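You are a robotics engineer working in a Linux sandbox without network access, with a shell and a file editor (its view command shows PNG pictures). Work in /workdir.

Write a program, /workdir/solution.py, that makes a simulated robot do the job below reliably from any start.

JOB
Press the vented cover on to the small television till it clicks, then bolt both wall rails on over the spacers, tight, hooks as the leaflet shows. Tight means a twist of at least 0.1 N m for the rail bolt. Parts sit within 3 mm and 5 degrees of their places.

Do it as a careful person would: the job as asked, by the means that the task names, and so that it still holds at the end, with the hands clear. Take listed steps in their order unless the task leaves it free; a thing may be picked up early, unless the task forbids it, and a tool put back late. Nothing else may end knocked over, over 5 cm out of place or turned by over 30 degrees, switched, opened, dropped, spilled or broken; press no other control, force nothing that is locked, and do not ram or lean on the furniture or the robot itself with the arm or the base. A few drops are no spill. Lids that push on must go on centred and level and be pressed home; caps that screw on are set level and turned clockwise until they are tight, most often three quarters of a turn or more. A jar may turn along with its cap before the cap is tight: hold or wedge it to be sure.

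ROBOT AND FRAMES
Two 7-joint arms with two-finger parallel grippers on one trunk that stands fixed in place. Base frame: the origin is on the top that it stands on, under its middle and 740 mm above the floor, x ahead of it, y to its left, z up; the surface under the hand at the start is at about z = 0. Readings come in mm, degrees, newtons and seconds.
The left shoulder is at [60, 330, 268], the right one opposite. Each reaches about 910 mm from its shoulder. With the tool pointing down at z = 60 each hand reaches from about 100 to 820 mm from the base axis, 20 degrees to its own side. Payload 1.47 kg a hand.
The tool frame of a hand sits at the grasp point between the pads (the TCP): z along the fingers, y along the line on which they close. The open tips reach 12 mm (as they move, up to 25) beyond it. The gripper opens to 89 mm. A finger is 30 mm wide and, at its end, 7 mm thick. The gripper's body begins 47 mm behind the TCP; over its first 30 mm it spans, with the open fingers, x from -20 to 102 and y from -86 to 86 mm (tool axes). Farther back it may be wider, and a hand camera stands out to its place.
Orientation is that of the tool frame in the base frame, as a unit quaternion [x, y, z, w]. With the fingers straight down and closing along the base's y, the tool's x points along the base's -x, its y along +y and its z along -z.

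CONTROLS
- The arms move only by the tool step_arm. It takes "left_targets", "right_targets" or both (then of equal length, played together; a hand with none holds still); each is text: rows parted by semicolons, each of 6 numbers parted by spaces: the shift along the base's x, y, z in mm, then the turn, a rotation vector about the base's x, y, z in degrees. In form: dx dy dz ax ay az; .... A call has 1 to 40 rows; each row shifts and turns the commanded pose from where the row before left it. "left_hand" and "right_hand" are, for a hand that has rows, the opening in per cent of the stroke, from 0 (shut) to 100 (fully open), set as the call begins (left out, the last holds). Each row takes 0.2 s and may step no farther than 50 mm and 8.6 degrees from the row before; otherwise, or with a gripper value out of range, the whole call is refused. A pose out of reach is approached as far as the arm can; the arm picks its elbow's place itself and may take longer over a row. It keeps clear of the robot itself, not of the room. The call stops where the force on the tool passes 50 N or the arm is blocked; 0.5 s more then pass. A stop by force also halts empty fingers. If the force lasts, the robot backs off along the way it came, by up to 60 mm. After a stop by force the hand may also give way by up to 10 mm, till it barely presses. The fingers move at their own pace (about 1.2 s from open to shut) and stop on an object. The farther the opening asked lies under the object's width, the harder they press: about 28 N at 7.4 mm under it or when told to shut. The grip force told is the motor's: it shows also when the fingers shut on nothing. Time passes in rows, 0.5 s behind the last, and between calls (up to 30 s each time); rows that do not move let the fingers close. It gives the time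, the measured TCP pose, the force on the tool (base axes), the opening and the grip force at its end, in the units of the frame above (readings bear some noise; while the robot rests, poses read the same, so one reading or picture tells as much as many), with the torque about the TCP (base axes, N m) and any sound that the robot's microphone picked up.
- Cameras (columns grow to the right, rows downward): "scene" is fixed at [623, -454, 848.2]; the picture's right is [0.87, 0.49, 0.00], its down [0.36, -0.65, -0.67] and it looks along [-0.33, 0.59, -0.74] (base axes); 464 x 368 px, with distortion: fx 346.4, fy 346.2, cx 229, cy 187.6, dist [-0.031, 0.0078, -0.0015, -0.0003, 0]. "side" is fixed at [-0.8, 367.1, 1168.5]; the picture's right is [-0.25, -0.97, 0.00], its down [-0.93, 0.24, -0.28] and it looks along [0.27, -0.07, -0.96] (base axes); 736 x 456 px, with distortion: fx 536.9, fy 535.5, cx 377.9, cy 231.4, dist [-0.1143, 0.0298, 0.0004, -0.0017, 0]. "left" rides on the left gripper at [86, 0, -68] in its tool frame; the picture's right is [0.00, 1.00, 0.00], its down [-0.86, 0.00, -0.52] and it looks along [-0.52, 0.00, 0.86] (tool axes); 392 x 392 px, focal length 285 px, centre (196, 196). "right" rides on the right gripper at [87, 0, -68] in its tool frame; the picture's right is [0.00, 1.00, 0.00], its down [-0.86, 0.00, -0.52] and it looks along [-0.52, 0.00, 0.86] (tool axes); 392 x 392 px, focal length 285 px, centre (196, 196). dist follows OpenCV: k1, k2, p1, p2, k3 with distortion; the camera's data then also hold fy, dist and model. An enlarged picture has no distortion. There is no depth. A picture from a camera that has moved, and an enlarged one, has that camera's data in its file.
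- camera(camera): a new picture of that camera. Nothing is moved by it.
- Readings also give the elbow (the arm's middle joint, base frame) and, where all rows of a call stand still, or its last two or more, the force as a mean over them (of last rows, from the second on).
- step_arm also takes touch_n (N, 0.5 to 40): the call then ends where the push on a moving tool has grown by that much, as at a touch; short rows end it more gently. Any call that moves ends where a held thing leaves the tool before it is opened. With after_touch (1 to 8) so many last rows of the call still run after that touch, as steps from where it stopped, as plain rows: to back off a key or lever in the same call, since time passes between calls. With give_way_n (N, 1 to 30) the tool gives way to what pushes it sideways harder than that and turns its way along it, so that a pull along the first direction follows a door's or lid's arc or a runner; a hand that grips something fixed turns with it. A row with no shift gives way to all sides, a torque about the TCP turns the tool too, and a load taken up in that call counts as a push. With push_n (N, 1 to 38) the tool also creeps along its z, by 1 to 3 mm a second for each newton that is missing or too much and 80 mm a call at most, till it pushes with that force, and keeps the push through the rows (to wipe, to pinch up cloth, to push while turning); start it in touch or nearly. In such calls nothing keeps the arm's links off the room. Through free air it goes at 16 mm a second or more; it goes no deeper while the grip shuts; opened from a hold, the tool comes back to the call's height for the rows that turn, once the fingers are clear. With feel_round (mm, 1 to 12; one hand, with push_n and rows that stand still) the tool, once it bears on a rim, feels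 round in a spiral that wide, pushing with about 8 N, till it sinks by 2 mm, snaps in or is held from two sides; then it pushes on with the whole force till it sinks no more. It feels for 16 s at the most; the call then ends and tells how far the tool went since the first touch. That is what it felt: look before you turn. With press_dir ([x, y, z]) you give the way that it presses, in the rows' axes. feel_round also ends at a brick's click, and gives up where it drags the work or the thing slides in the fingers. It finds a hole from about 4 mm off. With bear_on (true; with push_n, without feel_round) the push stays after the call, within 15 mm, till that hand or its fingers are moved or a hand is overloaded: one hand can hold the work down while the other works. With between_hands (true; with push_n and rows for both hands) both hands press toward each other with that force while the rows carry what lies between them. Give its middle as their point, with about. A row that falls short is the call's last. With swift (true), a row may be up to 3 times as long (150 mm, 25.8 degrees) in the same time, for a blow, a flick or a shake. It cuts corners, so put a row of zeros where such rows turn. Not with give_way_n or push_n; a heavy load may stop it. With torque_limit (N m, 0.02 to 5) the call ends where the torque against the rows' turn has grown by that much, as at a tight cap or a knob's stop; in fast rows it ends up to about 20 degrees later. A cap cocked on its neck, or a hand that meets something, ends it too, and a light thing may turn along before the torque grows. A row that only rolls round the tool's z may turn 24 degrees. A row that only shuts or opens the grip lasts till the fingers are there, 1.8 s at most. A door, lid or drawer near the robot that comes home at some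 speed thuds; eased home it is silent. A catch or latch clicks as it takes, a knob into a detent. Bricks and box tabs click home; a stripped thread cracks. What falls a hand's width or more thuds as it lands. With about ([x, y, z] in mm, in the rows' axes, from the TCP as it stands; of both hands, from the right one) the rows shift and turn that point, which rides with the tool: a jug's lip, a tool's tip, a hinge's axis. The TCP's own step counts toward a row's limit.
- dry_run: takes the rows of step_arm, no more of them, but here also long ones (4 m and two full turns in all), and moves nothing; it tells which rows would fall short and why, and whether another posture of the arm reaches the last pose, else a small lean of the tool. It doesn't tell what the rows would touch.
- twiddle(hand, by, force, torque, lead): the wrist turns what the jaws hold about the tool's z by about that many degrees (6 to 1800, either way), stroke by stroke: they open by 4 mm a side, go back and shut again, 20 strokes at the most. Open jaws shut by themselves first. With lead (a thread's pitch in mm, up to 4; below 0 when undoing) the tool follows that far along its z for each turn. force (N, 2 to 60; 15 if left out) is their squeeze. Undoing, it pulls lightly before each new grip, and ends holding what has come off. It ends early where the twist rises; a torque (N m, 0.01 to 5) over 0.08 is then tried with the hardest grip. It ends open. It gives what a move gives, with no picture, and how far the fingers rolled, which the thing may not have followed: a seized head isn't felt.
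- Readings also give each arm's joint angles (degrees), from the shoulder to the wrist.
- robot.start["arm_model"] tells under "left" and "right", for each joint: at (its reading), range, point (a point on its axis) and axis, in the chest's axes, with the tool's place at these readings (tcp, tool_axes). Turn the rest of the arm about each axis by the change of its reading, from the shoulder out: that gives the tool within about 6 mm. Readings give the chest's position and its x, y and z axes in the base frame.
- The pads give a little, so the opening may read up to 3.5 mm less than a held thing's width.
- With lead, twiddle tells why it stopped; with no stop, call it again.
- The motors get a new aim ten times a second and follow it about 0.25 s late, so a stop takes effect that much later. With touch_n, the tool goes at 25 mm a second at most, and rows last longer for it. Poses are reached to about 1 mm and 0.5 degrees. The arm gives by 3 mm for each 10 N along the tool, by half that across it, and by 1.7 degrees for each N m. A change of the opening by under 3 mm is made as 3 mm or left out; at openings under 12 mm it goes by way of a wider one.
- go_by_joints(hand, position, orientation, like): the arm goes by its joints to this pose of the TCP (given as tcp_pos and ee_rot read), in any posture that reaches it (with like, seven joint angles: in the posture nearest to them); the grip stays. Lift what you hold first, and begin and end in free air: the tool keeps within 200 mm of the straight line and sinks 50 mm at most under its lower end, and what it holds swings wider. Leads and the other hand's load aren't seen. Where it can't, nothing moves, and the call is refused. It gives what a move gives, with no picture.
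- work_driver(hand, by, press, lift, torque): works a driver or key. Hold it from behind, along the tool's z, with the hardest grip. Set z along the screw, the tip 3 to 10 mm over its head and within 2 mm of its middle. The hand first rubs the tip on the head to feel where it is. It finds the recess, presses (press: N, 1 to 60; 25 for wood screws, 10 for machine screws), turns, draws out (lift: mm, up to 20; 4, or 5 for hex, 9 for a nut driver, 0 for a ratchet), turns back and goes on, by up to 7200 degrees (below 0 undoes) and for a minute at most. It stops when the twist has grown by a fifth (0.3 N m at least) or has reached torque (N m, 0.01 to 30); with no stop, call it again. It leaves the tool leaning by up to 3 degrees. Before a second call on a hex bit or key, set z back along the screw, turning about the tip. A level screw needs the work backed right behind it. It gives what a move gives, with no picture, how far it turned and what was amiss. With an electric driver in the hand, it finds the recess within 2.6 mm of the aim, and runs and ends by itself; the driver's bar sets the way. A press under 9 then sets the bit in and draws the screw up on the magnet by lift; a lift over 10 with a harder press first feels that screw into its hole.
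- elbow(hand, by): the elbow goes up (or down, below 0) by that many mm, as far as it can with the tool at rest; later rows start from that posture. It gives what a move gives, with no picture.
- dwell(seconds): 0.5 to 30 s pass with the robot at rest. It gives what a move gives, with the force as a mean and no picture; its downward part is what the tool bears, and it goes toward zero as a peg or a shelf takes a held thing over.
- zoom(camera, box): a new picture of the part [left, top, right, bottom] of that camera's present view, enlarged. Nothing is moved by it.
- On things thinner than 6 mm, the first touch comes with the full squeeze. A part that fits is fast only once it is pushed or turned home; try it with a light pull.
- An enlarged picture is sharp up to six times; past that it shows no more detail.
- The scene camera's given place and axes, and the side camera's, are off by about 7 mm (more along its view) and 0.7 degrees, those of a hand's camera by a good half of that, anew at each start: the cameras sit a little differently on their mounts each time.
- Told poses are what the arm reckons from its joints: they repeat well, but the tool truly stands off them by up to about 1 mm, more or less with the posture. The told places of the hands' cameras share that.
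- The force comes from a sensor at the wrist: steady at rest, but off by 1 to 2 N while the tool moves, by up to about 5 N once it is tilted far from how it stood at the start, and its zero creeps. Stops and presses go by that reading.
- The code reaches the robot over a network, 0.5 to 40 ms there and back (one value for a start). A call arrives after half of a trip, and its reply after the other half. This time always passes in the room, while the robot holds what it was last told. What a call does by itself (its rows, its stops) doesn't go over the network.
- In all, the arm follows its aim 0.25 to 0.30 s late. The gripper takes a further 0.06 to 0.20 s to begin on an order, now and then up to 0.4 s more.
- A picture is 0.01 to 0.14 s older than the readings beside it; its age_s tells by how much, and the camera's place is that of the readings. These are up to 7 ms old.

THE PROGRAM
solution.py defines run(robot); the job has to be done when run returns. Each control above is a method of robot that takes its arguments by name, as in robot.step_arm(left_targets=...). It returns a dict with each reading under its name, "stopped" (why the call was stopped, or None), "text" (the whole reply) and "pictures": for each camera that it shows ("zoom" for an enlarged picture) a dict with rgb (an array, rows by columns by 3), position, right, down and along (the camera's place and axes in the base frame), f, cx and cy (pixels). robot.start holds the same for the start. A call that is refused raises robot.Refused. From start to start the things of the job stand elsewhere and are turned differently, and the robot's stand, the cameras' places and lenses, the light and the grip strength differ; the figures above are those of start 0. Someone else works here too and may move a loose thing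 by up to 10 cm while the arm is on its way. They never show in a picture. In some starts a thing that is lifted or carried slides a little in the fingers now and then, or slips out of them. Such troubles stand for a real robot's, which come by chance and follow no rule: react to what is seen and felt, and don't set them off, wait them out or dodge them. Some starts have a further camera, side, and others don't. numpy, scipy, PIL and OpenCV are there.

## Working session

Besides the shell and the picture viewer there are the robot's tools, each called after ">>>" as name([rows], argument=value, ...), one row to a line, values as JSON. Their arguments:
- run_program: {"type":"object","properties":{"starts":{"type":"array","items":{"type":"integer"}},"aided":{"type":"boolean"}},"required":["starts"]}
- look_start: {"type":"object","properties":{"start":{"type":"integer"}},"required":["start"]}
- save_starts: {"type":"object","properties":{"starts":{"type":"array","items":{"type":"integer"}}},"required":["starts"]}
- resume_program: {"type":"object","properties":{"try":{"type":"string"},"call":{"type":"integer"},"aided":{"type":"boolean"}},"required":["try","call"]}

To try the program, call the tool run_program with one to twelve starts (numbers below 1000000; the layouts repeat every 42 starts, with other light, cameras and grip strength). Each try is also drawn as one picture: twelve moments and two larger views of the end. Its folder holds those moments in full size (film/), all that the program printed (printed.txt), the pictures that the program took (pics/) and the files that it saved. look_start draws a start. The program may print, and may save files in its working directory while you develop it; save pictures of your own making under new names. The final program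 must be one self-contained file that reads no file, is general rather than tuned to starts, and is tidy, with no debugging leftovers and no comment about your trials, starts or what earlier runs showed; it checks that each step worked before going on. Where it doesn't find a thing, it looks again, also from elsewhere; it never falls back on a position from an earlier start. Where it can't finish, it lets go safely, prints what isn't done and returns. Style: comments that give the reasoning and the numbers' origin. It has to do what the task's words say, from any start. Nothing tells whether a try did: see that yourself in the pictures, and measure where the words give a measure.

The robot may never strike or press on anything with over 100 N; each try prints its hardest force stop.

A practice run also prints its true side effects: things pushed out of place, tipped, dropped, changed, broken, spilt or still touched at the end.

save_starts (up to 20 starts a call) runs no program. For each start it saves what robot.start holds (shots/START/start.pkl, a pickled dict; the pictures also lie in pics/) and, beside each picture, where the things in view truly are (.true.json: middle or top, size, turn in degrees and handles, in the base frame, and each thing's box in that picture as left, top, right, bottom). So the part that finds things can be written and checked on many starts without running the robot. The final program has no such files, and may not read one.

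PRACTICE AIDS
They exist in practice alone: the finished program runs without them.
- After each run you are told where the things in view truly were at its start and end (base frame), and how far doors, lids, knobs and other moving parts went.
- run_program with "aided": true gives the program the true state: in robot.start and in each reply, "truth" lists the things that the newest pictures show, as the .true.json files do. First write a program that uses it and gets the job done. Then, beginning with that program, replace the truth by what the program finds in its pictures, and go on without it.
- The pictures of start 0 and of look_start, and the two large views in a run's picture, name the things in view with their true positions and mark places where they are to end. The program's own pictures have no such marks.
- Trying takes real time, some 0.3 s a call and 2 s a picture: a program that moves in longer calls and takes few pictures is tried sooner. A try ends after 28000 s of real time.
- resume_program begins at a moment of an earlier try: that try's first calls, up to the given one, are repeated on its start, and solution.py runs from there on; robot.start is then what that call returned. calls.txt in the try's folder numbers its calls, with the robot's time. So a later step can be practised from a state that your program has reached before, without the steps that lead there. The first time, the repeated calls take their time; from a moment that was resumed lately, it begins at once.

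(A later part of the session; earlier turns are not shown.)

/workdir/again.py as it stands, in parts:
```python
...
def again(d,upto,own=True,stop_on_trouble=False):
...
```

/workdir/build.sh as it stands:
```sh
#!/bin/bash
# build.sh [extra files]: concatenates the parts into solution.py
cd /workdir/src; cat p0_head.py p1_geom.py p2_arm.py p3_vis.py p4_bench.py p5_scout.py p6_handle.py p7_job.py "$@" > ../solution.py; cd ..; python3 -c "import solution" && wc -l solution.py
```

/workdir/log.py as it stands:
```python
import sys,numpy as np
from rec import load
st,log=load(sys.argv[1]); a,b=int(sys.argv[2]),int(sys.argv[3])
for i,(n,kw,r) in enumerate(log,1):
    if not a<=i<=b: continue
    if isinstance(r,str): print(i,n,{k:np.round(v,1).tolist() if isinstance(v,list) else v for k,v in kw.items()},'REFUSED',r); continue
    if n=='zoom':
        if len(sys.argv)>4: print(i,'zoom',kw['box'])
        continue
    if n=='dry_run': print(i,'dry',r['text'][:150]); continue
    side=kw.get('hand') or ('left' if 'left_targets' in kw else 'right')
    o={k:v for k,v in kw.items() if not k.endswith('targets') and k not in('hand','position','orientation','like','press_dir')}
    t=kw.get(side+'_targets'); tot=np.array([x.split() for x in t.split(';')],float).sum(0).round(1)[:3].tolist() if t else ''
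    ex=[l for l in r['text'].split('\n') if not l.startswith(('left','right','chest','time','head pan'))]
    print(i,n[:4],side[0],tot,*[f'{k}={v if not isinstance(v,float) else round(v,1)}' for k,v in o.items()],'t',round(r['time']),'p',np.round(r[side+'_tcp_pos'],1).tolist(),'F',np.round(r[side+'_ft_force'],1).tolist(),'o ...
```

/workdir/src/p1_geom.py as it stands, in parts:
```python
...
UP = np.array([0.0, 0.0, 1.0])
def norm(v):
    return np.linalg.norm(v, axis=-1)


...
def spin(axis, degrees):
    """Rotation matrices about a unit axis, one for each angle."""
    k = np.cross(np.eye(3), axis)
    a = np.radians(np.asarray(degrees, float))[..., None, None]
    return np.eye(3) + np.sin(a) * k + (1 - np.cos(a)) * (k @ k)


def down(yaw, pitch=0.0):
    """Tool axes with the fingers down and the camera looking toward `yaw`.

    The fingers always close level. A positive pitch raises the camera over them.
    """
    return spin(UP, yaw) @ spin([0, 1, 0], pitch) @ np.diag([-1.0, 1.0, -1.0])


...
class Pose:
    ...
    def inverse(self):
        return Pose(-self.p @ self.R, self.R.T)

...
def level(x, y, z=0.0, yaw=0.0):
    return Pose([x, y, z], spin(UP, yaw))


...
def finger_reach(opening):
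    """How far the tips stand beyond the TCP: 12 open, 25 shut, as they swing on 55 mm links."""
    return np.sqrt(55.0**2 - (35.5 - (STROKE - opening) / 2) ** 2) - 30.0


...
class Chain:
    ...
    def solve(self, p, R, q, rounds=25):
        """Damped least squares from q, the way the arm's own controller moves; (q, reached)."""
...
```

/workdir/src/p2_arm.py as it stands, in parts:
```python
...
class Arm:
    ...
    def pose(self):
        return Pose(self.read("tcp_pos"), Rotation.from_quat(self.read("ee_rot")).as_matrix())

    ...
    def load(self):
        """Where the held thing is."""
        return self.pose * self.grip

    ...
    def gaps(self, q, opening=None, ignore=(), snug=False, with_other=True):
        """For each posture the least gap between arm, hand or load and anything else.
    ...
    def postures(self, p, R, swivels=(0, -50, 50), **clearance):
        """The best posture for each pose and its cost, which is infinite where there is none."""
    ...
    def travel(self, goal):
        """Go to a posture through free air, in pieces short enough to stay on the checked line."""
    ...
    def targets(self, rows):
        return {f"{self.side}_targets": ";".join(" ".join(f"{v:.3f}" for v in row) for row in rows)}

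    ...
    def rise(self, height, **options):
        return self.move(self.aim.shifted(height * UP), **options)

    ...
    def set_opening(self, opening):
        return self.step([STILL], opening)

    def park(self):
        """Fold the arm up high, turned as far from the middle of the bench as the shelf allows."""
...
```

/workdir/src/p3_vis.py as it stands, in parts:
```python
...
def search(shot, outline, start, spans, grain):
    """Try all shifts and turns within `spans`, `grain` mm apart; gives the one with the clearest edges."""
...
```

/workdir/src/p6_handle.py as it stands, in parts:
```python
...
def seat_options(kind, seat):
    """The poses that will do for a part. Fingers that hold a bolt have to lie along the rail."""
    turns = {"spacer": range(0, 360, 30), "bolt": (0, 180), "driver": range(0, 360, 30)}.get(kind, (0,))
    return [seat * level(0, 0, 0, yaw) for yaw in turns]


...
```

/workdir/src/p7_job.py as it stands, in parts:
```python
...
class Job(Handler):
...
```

View /workdir/v/a.png

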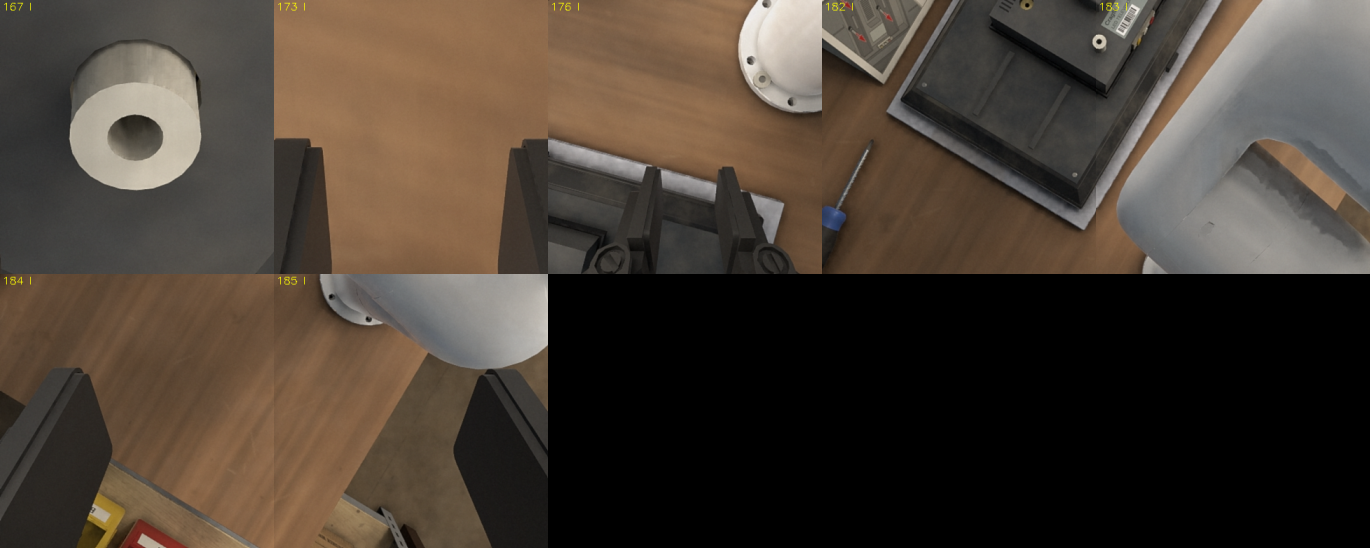

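```bash
cd /workdir && cat > src/x_dry.py <<'E'


def note(*a): pass
def run(robot):
    import pickle
    J = Job(robot); J.room.tv = level(350, 110); J.room.surveyed = True
    right, left = J.arms
    for arm in J.arms: arm.rise(max(1.0, 330 - arm.pose.p[2]))
    out = []
    for name, arm, centre, az, low in (("own", left, left.base, 55, 6.0), ("other", right, left.base, -50, 6.0), ("mast", right, np.zeros(3), -40, 18.5)):
        arm.other.park(); arm.set_opening(26)
        u = spin(UP, az)[:, 0]
        for rel in range(0, 181, 30) if name == "own" else range(0, 360, 45):
            for pitch in (-60, -45, -30, -15, 0, 15, 30, 45, 60, 75):
                R = down(az + rel, pitch)
                inset = max(4, 15 - abs(pitch) / 2)
                on_pad = [-np.sign(pitch) * (15 - inset), 0, finger_reach(16)]
                grip = np.array([0, 0, low + inset * abs(np.sin(np.radians(pitch)))]) - R @ on_pad
                hover = centre + 190 * u + grip + 90 * UP
                q, cost = arm.postures(hover[None], R[None])
                if not np.isfinite(cost[0]): continue
                try: arm.travel(q[0])
                except Trouble: continue
                first = centre + 170 * u + grip - arm.aim.p
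                rows = [np.r_[first, 0, 0, 0]] + [np.r_[-4 * u, 0, 0, 0]] * 36
                r = robot.dry_run(**arm.targets(rows))
                out.append((name, az, rel, pitch, centre + 170 * u + grip, R, arm.q, r['text']))
    pickle.dump((robot.start, out), open('dry.pkl', 'wb'))
E
./build.sh x_dry.py
```

```text
1852 solution.py
```

>>> run_program(starts=[132])

```text
start 132: the program ran to its end; ended at 265 s after 278 calls; force stops 0; side effects: none; picture: runs/026_start132/film.png
truly, at the start (base frame, mm): rail spacer middle [342.0, 402.0, 7.0], turned -116.0 degrees; rail spacer middle [433.0, 428.0, 7.0], turned 116.0 degrees; rail spacer middle [196.0, 388.0, 7.0], turned 175.0 degrees; rail spacer middle [127.0, 269.0, 7.0], turned -129.0 degrees; short wall rail middle [302.0, -189.0, 13.0], turned -92.0 degrees; short wall rail middle [432.0, -412.0, 13.0], turned -71.0 degrees; vented cover middle [274.0, 550.0, 19.0], turned -62.0 degrees; rail bolt middle [209.0, -399.0, 13.0], turned 138.0 degrees; rail bolt middle [364.0, -243.0, 13.0], turned -122.0 degrees; rail bolt middle [397.0, -285.0, 13.0], turned -10.0 degrees; rail bolt middle [129.0, -49.0, 13.0], turned -146.0 degrees; electric cross screwdriver middle [538.0, -242.0, 159.0], turned -65.0 degrees; leaflet middle [631.0, 110.0, 133.0], turned -90.0 degrees; way bar (green end pushed in: it drives in; red: o middle [534.0, -244.0, 108.0], slid to 5.0 (shut -5.0, open 5.0); small television middle [357.0, 110.0, 33.0], turned -90.0 degrees; tool block middle [539.0, -242.0, 35.0], turned -65.0 degrees
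truly, at the end (base frame, mm): rail spacer middle [342.0, 402.0, 7.0], turned -116.0 degrees; rail spacer middle [433.0, 428.0, 7.0], turned 116.0 degrees; rail spacer middle [196.0, 388.0, 7.0], turned 175.0 degrees; rail spacer middle [127.0, 269.0, 7.0], turned -129.0 degrees; short wall rail middle [302.0, -189.0, 13.0], turned -92.0 degrees; short wall rail middle [432.0, -412.0, 13.0], turned -71.0 degrees; vented cover middle [274.0, 550.0, 19.0], turned -62.0 degrees; rail bolt middle [209.0, -399.0, 13.0], turned 138.0 degrees; rail bolt middle [364.0, -243.0, 13.0], turned -122.0 degrees; rail bolt middle [397.0, -285.0, 13.0], turned -10.0 degrees; rail bolt middle [129.0, -49.0, 13.0], turned -146.0 degrees; small television middle [357.0, 110.0, 33.0], turned -90.0 degrees; way bar (green end pushed in: it drives in; red: o middle [534.0, -244.0, 108.0], slid to 5.0 (shut -5.0, open 5.0); electric cross screwdriver middle [538.0, -242.0, 159.0], turned -65.0 degrees; tool block middle [539.0, -242.0, 35.0], turned -65.0 degrees
truly, parts that move: way bar (green end pushed in: it drives in; red: o slides from -5 (shut) to 5 (open) mm: 5 at the start, 5 to 5 on the way, 5 at the end
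```

```bash
cd /workdir && ./build.sh dev.py >/dev/null; cat > /tmp/d1.py <<'E'
import pickle,re,sys,numpy as np
st,out=pickle.load(open(sys.argv[1]+'/dry.pkl','rb'))
tab={};why={}
for name,az,rel,pitch,p,R,q,text in out:
    m=re.search(r'\(row (\d+): (.*?); short by ([\d.]+)',text)
    if not m: v='<26 '
    else:
        r=170-4*(int(m[1])-1)+float(m[3]); c=why.setdefault(m[2],'abcdefg'[len(why)]) if m[2] not in why else why[m[2]]
        v=f'{r:3.0f}{c}'
    tab.setdefault(name,{}).setdefault(rel,{})[pitch]=v
print(why)
P=(-60,-45,-30,-15,0,15,30,45,60,75)
for name in tab:
    print(name,'    ',*[f'{p:4d}' for p in P])
    for rel in tab[name]: print(f'{rel:8d}',*[tab[name][rel].get(p,'   .') for p in P])
E
python3 /tmp/d1.py runs/026_start132
```

```text
{"the arm would meet the robot's body": 'a', 'joint 4 at its end (1 is at the shoulder)': 'b', 'joint 4, 7 at its end (1 is at the shoulder)': 'c', 'joint 2, 4 at its end (1 is at the shoulder)': 'd'}
own       -60  -45  -30  -15    0   15   30   45   60   75
       0    .    .    .    . 213a 157a 120a  90a  90a  85a
      30    .    .    .    . 178b 145c 119a  93a  93a    .
      60 162a 161a    .    . 178b 134a 101a  99a  99a  95a
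      90 130a 137a 141a 160b 178b 163b 133a 119a 108a 101a
     120  99a 102a 113a 127d 178b    .    . 259a 154a 154a
     150  97a  98a 100a 108d 178b    .    .    .    .    .
     180  89a  90a  93a 105b 178b    .    .    .    .    .
other       -60  -45  -30  -15    0   15   30   45   60   75
       0    .    .    .    .    .    .    .    .  92a  87a
      45    .    .    .    .    .    .    .    . 102a  98a
     135 106a 100a 103a    .    .    .    .    .    .    .
     180    .  93a  95a    .    .    .    .    .    .    .
     225    . 102a 104a    .    .    .    .    .    .    .
     315    .    .    .    .    .    .    .    . 101a    .
mast       -60  -45  -30  -15    0   15   30   45   60   75
       0    .    . 186a 157a 123a  93a  76a  72a  67a  60a
      45 132a 118a 108a  91a  82a  85a  85a  82a  78a  73a
      90    .    .    .    .  99a  99a  92a  83a  83a  82a
     135    .    .    .    .  80a  86a 102a 115a 124a    .
     180  67a  72a  76a  75a  71a  94a 150a    .    .    .
     225  78a  82a  85a  85a  80a  84a 104a 118a 124a 149a
     270  83a  83a  92a  98a  99a    .    .    .    .    .
     315 134a 118a 107a  93a  82a    .    .    .    .    .
```

```bash
cd /workdir && cat truths.py | head -20; python3 - <<'E'
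import glob,json,numpy as np,collections
L=collections.defaultdict(list)
for f in glob.glob('shots/*/pics/*.true.json')+glob.glob('shots/*/*.true.json'):
    s=int(f.split('/')[1])%42; T=json.load(open(f)); T=T['things'] if isinstance(T,dict) else T
    for t in T:
        if t['name'] in('rail spacer','rail bolt','short wall rail','vented cover'):
            c=np.array(t['centre'][:2])
            if not any(n==t['name'] and np.linalg.norm(c-d)<5 for n,d in L[s]): L[s].append((t['name'],c))
out=[]
for s in sorted(L):
    for n,c in L[s]:
        d=min(np.linalg.norm(c-[60,330]),np.linalg.norm(c-[60,-330])); m=np.linalg.norm(c)
        if n in('rail spacer','rail bolt') and (d<115 or m<110): out.append((round(min(d,999)),round(m),n[5:],s))
print(sorted(o for o in out if o[0]<115)); print(sorted((o for o in out if o[1]<110),key=lambda o:o[1]))
print([(s,len(L[s])) for s in sorted(L) if len(L[s])!=11])
E
```

```text
import json,glob,numpy as np
KIND={'rail spacer':'spacer','rail bolt':'bolt','short wall rail':'rail','vented cover':'cover','electric cross screwdriver':'driver'}
def truths(s):
    out=[]
    for k in {s%42,s%42+42,s%42+84}:
      for f in glob.glob(f'/workdir/shots/{k}/pics/*.true.json'):
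        for t in json.load(open(f))['things']:
            if t['name'] in KIND and not any(o[0]==KIND[t['name']] and np.hypot(*(o[1]-t['centre'][:2]))<5 for o in out): out.append((KIND[t['name']],np.array(t['centre'][:2]),t['yaw']))
    return out
[(85, 414, 'spacer', 0), (91, 297, 'spacer', 6), (97, 300, 'spacer', 23), (98, 263, 'bolt', 11), (99, 418, 'spacer', 39), (104, 239, 'bolt', 29), (106, 232, 'spacer', 14)]
[(281, 76, 'bolt', 23), (319, 106, 'bolt', 1), (296, 107, 'bolt', 22)]
[(1, 9), (7, 10), (11, 9), (12, 7), (22, 10), (25, 9), (30, 10), (31, 10), (33, 8), (34, 6), (37, 6), (40, 9)]
```

```bash
cd /workdir && cat > src/x_dry.py <<'E'


def note(*a): pass
def run(robot):
    import pickle
    J = Job(robot); J.room.tv = level(350, 110); J.room.surveyed = True
    right, left = J.arms
    for arm in J.arms: arm.rise(max(1.0, 330 - arm.pose.p[2]))
    out = []
    for name, arm, centre, az, ways in (("own", left, left.base, 55, [(180, -20), (180, -25), (180, -30), (180, -35), (180, -45), (180, -60), (0, 40), (0, 45), (0, 60)]), ("mast", right, np.zeros(3), -40, [(180, 0), (180, -15), (180, -30), (180, -45), (0, 30), (0, 45)])):
        arm.other.park()
        u = spin(UP, az)[:, 0]
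        for rel, pitch in ways:
            R = down(az + rel, pitch)
            hover = centre + 190 * u + 110 * UP - R @ [0, 0, 25]
            q, cost = arm.postures(hover[None], R[None])
            if not np.isfinite(cost[0]): continue
            try: arm.travel(q[0])
            except Trouble: continue
            for opening in (5, 26, 55, 88):
                arm.set_opening(opening)
                for low in (1.5, 6, 18.5, 40):
                    # r is that of the middle of the tip's edge when shut on 16 mm
                    grip = np.array([0, 0, low + 15 * abs(np.sin(np.radians(pitch)))]) - R @ [0, 0, finger_reach(16)]
                    first = centre + 170 * u + grip - arm.aim.p
                    rows = [np.r_[first, 0, 0, 0]] + [np.r_[-4 * u, 0, 0, 0]] * 36
                    r = robot.dry_run(**arm.targets(rows))
                    out.append((name, rel, pitch, opening, low, r['text']))
    pickle.dump((robot.start, out), open('dry.pkl', 'wb'))
E
./build.sh x_dry.py
```

```text
1853 solution.py
```

>>> run_program(starts=[132], aided=true)

```text
start 132: the program ran to its end; ended at 143 s after 324 calls; force stops 0; side effects: none; picture: runs/027_start132/film.png
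truly, at the start (base frame, mm): rail spacer middle [342.0, 402.0, 7.0], turned -116.0 degrees; rail spacer middle [433.0, 428.0, 7.0], turned 116.0 degrees; rail spacer middle [196.0, 388.0, 7.0], turned 175.0 degrees; rail spacer middle [127.0, 269.0, 7.0], turned -129.0 degrees; short wall rail middle [302.0, -189.0, 13.0], turned -92.0 degrees; short wall rail middle [432.0, -412.0, 13.0], turned -71.0 degrees; vented cover middle [274.0, 550.0, 19.0], turned -62.0 degrees; rail bolt middle [209.0, -399.0, 13.0], turned 138.0 degrees; rail bolt middle [364.0, -243.0, 13.0], turned -122.0 degrees; rail bolt middle [397.0, -285.0, 13.0], turned -10.0 degrees; rail bolt middle [129.0, -49.0, 13.0], turned -146.0 degrees; electric cross screwdriver middle [538.0, -242.0, 159.0], turned -65.0 degrees; leaflet middle [631.0, 110.0, 133.0], turned -90.0 degrees; way bar (green end pushed in: it drives in; red: o middle [534.0, -244.0, 108.0], slid to 5.0 (shut -5.0, open 5.0); small television middle [357.0, 110.0, 33.0], turned -90.0 degrees; tool block middle [539.0, -242.0, 35.0], turned -65.0 degrees
truly, at the end (base frame, mm): rail spacer middle [342.0, 402.0, 7.0], turned -116.0 degrees; rail spacer middle [433.0, 428.0, 7.0], turned 116.0 degrees; rail spacer middle [196.0, 388.0, 7.0], turned 175.0 degrees; short wall rail middle [302.0, -189.0, 13.0], turned -92.0 degrees; short wall rail middle [432.0, -412.0, 13.0], turned -71.0 degrees; vented cover middle [274.0, 550.0, 19.0], turned -62.0 degrees; rail bolt middle [209.0, -399.0, 13.0], turned 138.0 degrees; rail bolt middle [364.0, -243.0, 13.0], turned -122.0 degrees; rail bolt middle [397.0, -285.0, 13.0], turned -10.0 degrees; rail bolt middle [129.0, -49.0, 13.0], turned -146.0 degrees; small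 television middle [357.0, 110.0, 33.0], turned -90.0 degrees; way bar (green end pushed in: it drives in; red: o middle [534.0, -244.0, 108.0], slid to 5.0 (shut -5.0, open 5.0); electric cross screwdriver middle [538.0, -242.0, 159.0], turned -65.0 degrees; tool block middle [539.0, -242.0, 35.0], turned -65.0 degrees
truly, parts that move: way bar (green end pushed in: it drives in; red: o slides from -5 (shut) to 5 (open) mm: 5 at the start, 5 to 5 on the way, 5 at the end
```

```bash
cd /workdir && ./build.sh dev.py >/dev/null; cat > /tmp/d2.py <<'E'
import pickle,re,sys,numpy as np
st,out=pickle.load(open(sys.argv[1]+'/dry.pkl','rb'))
tab={}
for name,rel,pitch,op,low,text in out:
    m=re.search(r'\(row (\d+): (.*?); short by ([\d.]+)',text)
    v='<26 ' if not m else f"{170-4*(int(m[1])-1)+float(m[3]):3.0f}{'a' if 'body' in m[2] else 'j'}"
    tab.setdefault((name,rel,pitch),[]).append(v)
print('opening 5 | 26 | 55 | 88; low 1.5 6 18.5 40')
for k,v in tab.items(): print(f'{str(k):22}',' | '.join(' '.join(v[i:i+4]) for i in range(0,16,4)))
E
python3 /tmp/d2.py runs/027_start132
```

```text
opening 5 | 26 | 55 | 88; low 1.5 6 18.5 40
('own', 180, -20)       87a  87a  90a  96a |  87a  87a  90a  96a |  87a  87a  88a  89a |  87a  87a  87a  87a
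('own', 180, -25)       82a  84a  90a  91a |  82a  84a  90a  91a |  80a  82a  88a  88a |  77a  77a  79a  79a
('own', 180, -30)       80a  83a  90a  90a |  81a  83a  90a  91a |  79a  82a  87a  87a |  73a  76a  77a  77a
('own', 180, -35)       79a  82a  90a  90a |  80a  83a  90a  90a |  78a  81a  87a  87a |  72a  75a  75a  75a
('own', 180, -45)       78a  82a  88a  88a |  78a  82a  88a  88a |  76a  81a  84a  84a |  70a  71a  71a  71a
('own', 180, -60)       76a  84a  85a  85a |  76a  84a  85a  85a |  75a  80a  81a  81a |  66a  66a  66a  66a
('own', 0, 40)          87a  87a  89a  89a |  87a  87a  89a  89a |  87a  87a  87a  85a |  87a  87a  87a  82a
('own', 0, 45)          78a  82a  88a  88a |  78a  82a  89a  89a |  77a  81a  84a  84a |  77a  76a  76a  72a
('own', 0, 60)          76a  84a  85a  85a |  76a  84a  85a  85a |  75a  80a  81a  81a |  66a  66a  66a  66a
('mast', 180, 0)        74a  74a  71a  71a |  74a  74a  71a  69a |  74a  74a  71a  67a |  74a  74a  71a  67a
('mast', 180, -15)      65a  66a  69a  69a |  63a  65a  68a  68a |  58a  59a  62a  54a |  43a  44a  44a  35a
('mast', 180, -30)      62a  64a  69a  57a |  60a  63a  67a  55a |  54a  57a  59a  42a |  39a  39a  39a <26 
('mast', 180, -45)      61a  65a  66a  52a |  60a  64a  65a  51a |  54a  56a  56a  40a |  34a  34a  31a <26 
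('mast', 0, 30)         62a  64a  69a  57a |  60a  63a  67a  55a |  54a  57a  59a  45a |  52a  51a  49a  45a
('mast', 0, 45)         61a  65a  66a  52a |  60a  64a  65a  51a |  54a  56a  56a  40a |  35a  35a  32a <26 
```

```bash
cd /workdir
python3 log.py runs/025_start129 225 232 | cut -c1-230; grep "^228 truth" runs/025_start129/notes.txt | grep -o "('all rail[^)]*)"; python3 log.py runs/025_start132 71 77| cut -c1-230;  grep "^74 truth" runs/025_start132/notes.txt | grep -o "('ed cover[^)]*)"; awk '$1>=305 && $1<=322' runs/025_start128/notes.txt | cut -c1-120;  awk '$1>=338 && $1<=362' runs/025_start134/notes.txt | cut -c1-120; cat > /tmp/c6.py <<'E'
import sys; sys.path.insert(0,'/workdir')
from again import *
m,job=again('runs/025_start128',319,stop_on_trouble=True)
arm=[a for a in job.arms if a.held][0]
print(arm.side,arm.grip.p,arm.grip.R.round(2),arm.width)
seat=job.seat('bolt',2)
for o in m.seat_options('bolt',seat):
    t=o*arm.grip.inverse()
    for sw in (0,-50,50):
        q,ok=arm.chain.postures(t.p[None]+4*m.UP,t.R[None],sw)
        print(t.p.round(),ok,q.round(),arm.gaps(q,opening=arm.width,ignore=[arm.held],snug=True,with_other=False), arm.chain.solve(t.p[None]+55*m.UP,t.R[None],q)[1])
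E
python3 /tmp/c6.py
```

```text
225 step r [0.1, -0.2, 0.0] t 292 p [316.0, -483.9, 66.4] F [0.3, 0.2, -0.1] o 42.4
226 step r [0.0, 0.0, -40.0] touch_n=7 t 295 p [316.3, -484.4, 26.1] F [0.0, 0.0, 0.1] o 42.4
227 step r [0.0, 0.0, 0.0] right_hand=0.0 t 296 p [316.3, -484.4, 26.2] F [-1.4, 0.9, 4.2] o 34.0
228 step r [0.0, 0.0, 140.0] t 297 p [315.2, -483.6, 123.5] F [-0.2, 0.0, -0.3] o 0.0 stopped in row 4 (right hand): the held thing left the tool; the commanded pose is now the measured one
229 step r [0.0, 0.0, 8.0] t 299 p [315.2, -483.5, 131.3] F [0.5, 0.1, -0.1] o 0.0
230 step r [0.0, 0.0, 11.5] t 300 p [314.8, -483.0, 143.2] F [0.3, -0.2, -0.1] o 0.0
231 go_b r  t 304 p [355.9, -548.4, 166.2] F [0.0, -0.1, -0.4] o 0.0
('all rail', [316.0, -486.0, 13.0], -87.0, 0)
('all rail', [357.0, -546.0, 13.0], 86.0, 0)
71 step l [0.1, 0.2, -0.1] t 95 p [272.2, 550.6, 89.6] F [-0.2, -0.2, 0.4] o 54.0
72 step l [0.0, 0.0, -40.0] touch_n=7 t 97 p [272.3, 550.0, 49.0] F [-0.4, -0.4, 0.5] o 54.0
73 step l [0.0, 0.0, 0.0] left_hand=0.0 t 98 p [272.4, 550.0, 49.1] F [0.1, -0.2, 0.4] o 36.0
74 step l [0.0, 0.0, 150.0] t 100 p [271.9, 550.2, 160.8] F [-0.3, -0.1, -0.2] o 0.0 stopped in row 4 (left hand): the held thing left the tool; the commanded pose is now the measured one
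75 go_b l  t 102 p [358.2, 602.8, 426.1] F [-0.4, 0.1, 0.1] o 0.0
76 step l [0.0, 0.0, 0.0] left_hand=100.0 t 104 p [358.3, 602.8, 426.0] F [-0.2, 0.0, 0.3] o 88.9
('ed cover', [273.0, 550.0, 19.0], -61.0, 0)
306 measure bolt 0.78 [0.2 0.3 0. ]
309 measure bolt 0.7 [0.4 0.4 0. ]
316 grip bolt right 10.9 [ 0.1 -0.3  0.1] 10
317 in hand bolt 0 [ 0.1 -0.1 -0. ] 0.0 0.82
317 peek bolt off(tool) [0.3 0.1 0. ] tilt 1 0.2 yaw 
319 in hand bolt 1 [ 0.  -0.  -0.1] -0.8 0.89
319 peek bolt off(tool) [ 1.  -0.3  0.1] tilt 1 0.1 yaw 
319 TROUBLE fit_bolt (2,) the bolt cannot be brought to its place
319 truth [('l spacer', [301.0, 160.0, 62.0], -28.0, 0), ('l spacer', [401.0, 260.0, 62.0], -112.0, 0), ('l spacer', [30
321 TROUBLE fit_bolt (2,) the bolt cannot be brought to its place
321 truth [('l spacer', [301.0, 160.0, 62.0], -28.0, 0), ('l spacer', [401.0, 260.0, 62.0], -112.0, 0), ('l spacer', [30
321 TROUBLE fit_bolt (2,) the bolt cannot be brought to its place
321 truth [('l spacer', [301.0, 160.0, 62.0], -28.0, 0), ('l spacer', [401.0, 260.0, 62.0], -112.0, 0), ('l spacer', [30
340 bolt touch 2.4 [ 0.6 -0.4]
343   ring 0.97 2.18
343 mark 2 bolt [-0.2  0. ]
349 TROUBLE fit_bolt (3,) no hand can take a bolt
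349 truth [('l spacer', [300.0, 60.0, 62.0], -172.0, 0), ('l spacer', [401.0, 60.0, 62.0], -60.0, 0), ('l spacer', [401.
352 measure bolt 1.0 [0.3 0.5 0. ]
355 measure bolt 0.93 [-0.3 -0.4  0. ]
362 grip bolt right 10.8 [-0.1  0.4  0.2] 20
right [-8.47479526 -0.12164526 44.70757578] [[-0.98  0.    0.17]
 [ 0.    1.    0.  ]
 [-0.17 -0.   -0.98]] 10.9
[300. 260. 100.] [ True] [[  64.   44.    1.   74.    9.   67. -119.]] [4.601057] [ True]
[300. 260. 100.] [ True] [[  91.   52.  -43.   72.   43.   76. -135.]] [2.8656693] [ True]
[300. 260. 100.] [ True] [[  36.   53.   47.   73.  -28.   71. -100.]] [4.6009903] [ True]
[302. 260. 100.] [ True] [[ 71.  37.  -1.  86. -11.  53.  77.]] [-24.031288] [ True]
[302. 260. 100.] [ True] [[105.  48. -47.  86.  28.  57.  54.]] [-50.807743] [ True]
[302. 260. 100.] [ True] [[ 40.  46.  44.  84. -45.  64.  95.]] [-5.6007767] [ True]
```

```bash
cd /workdir && ls && wc -l src/*.py
```

```text
again.py
build.sh
inhand.py
kin.py
lib0.py
log.py
mont.py
pics
rec.py
replay.py
runs
shots
showlog.py
solution.py
src
src_old1
start0
sub.py
summ.py
surv.py
truths.py
v
vis.py
   47 src/dev.py
   26 src/p0_head.py
  219 src/p1_geom.py
  349 src/p2_arm.py
  259 src/p3_vis.py
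  205 src/p4_bench.py
  184 src/p5_scout.py
  348 src/p6_handle.py
  234 src/p7_job.py
   45 src/x_collect.py
   29 src/x_dry.py
   12 src/x_twist.py
 1957 total
```

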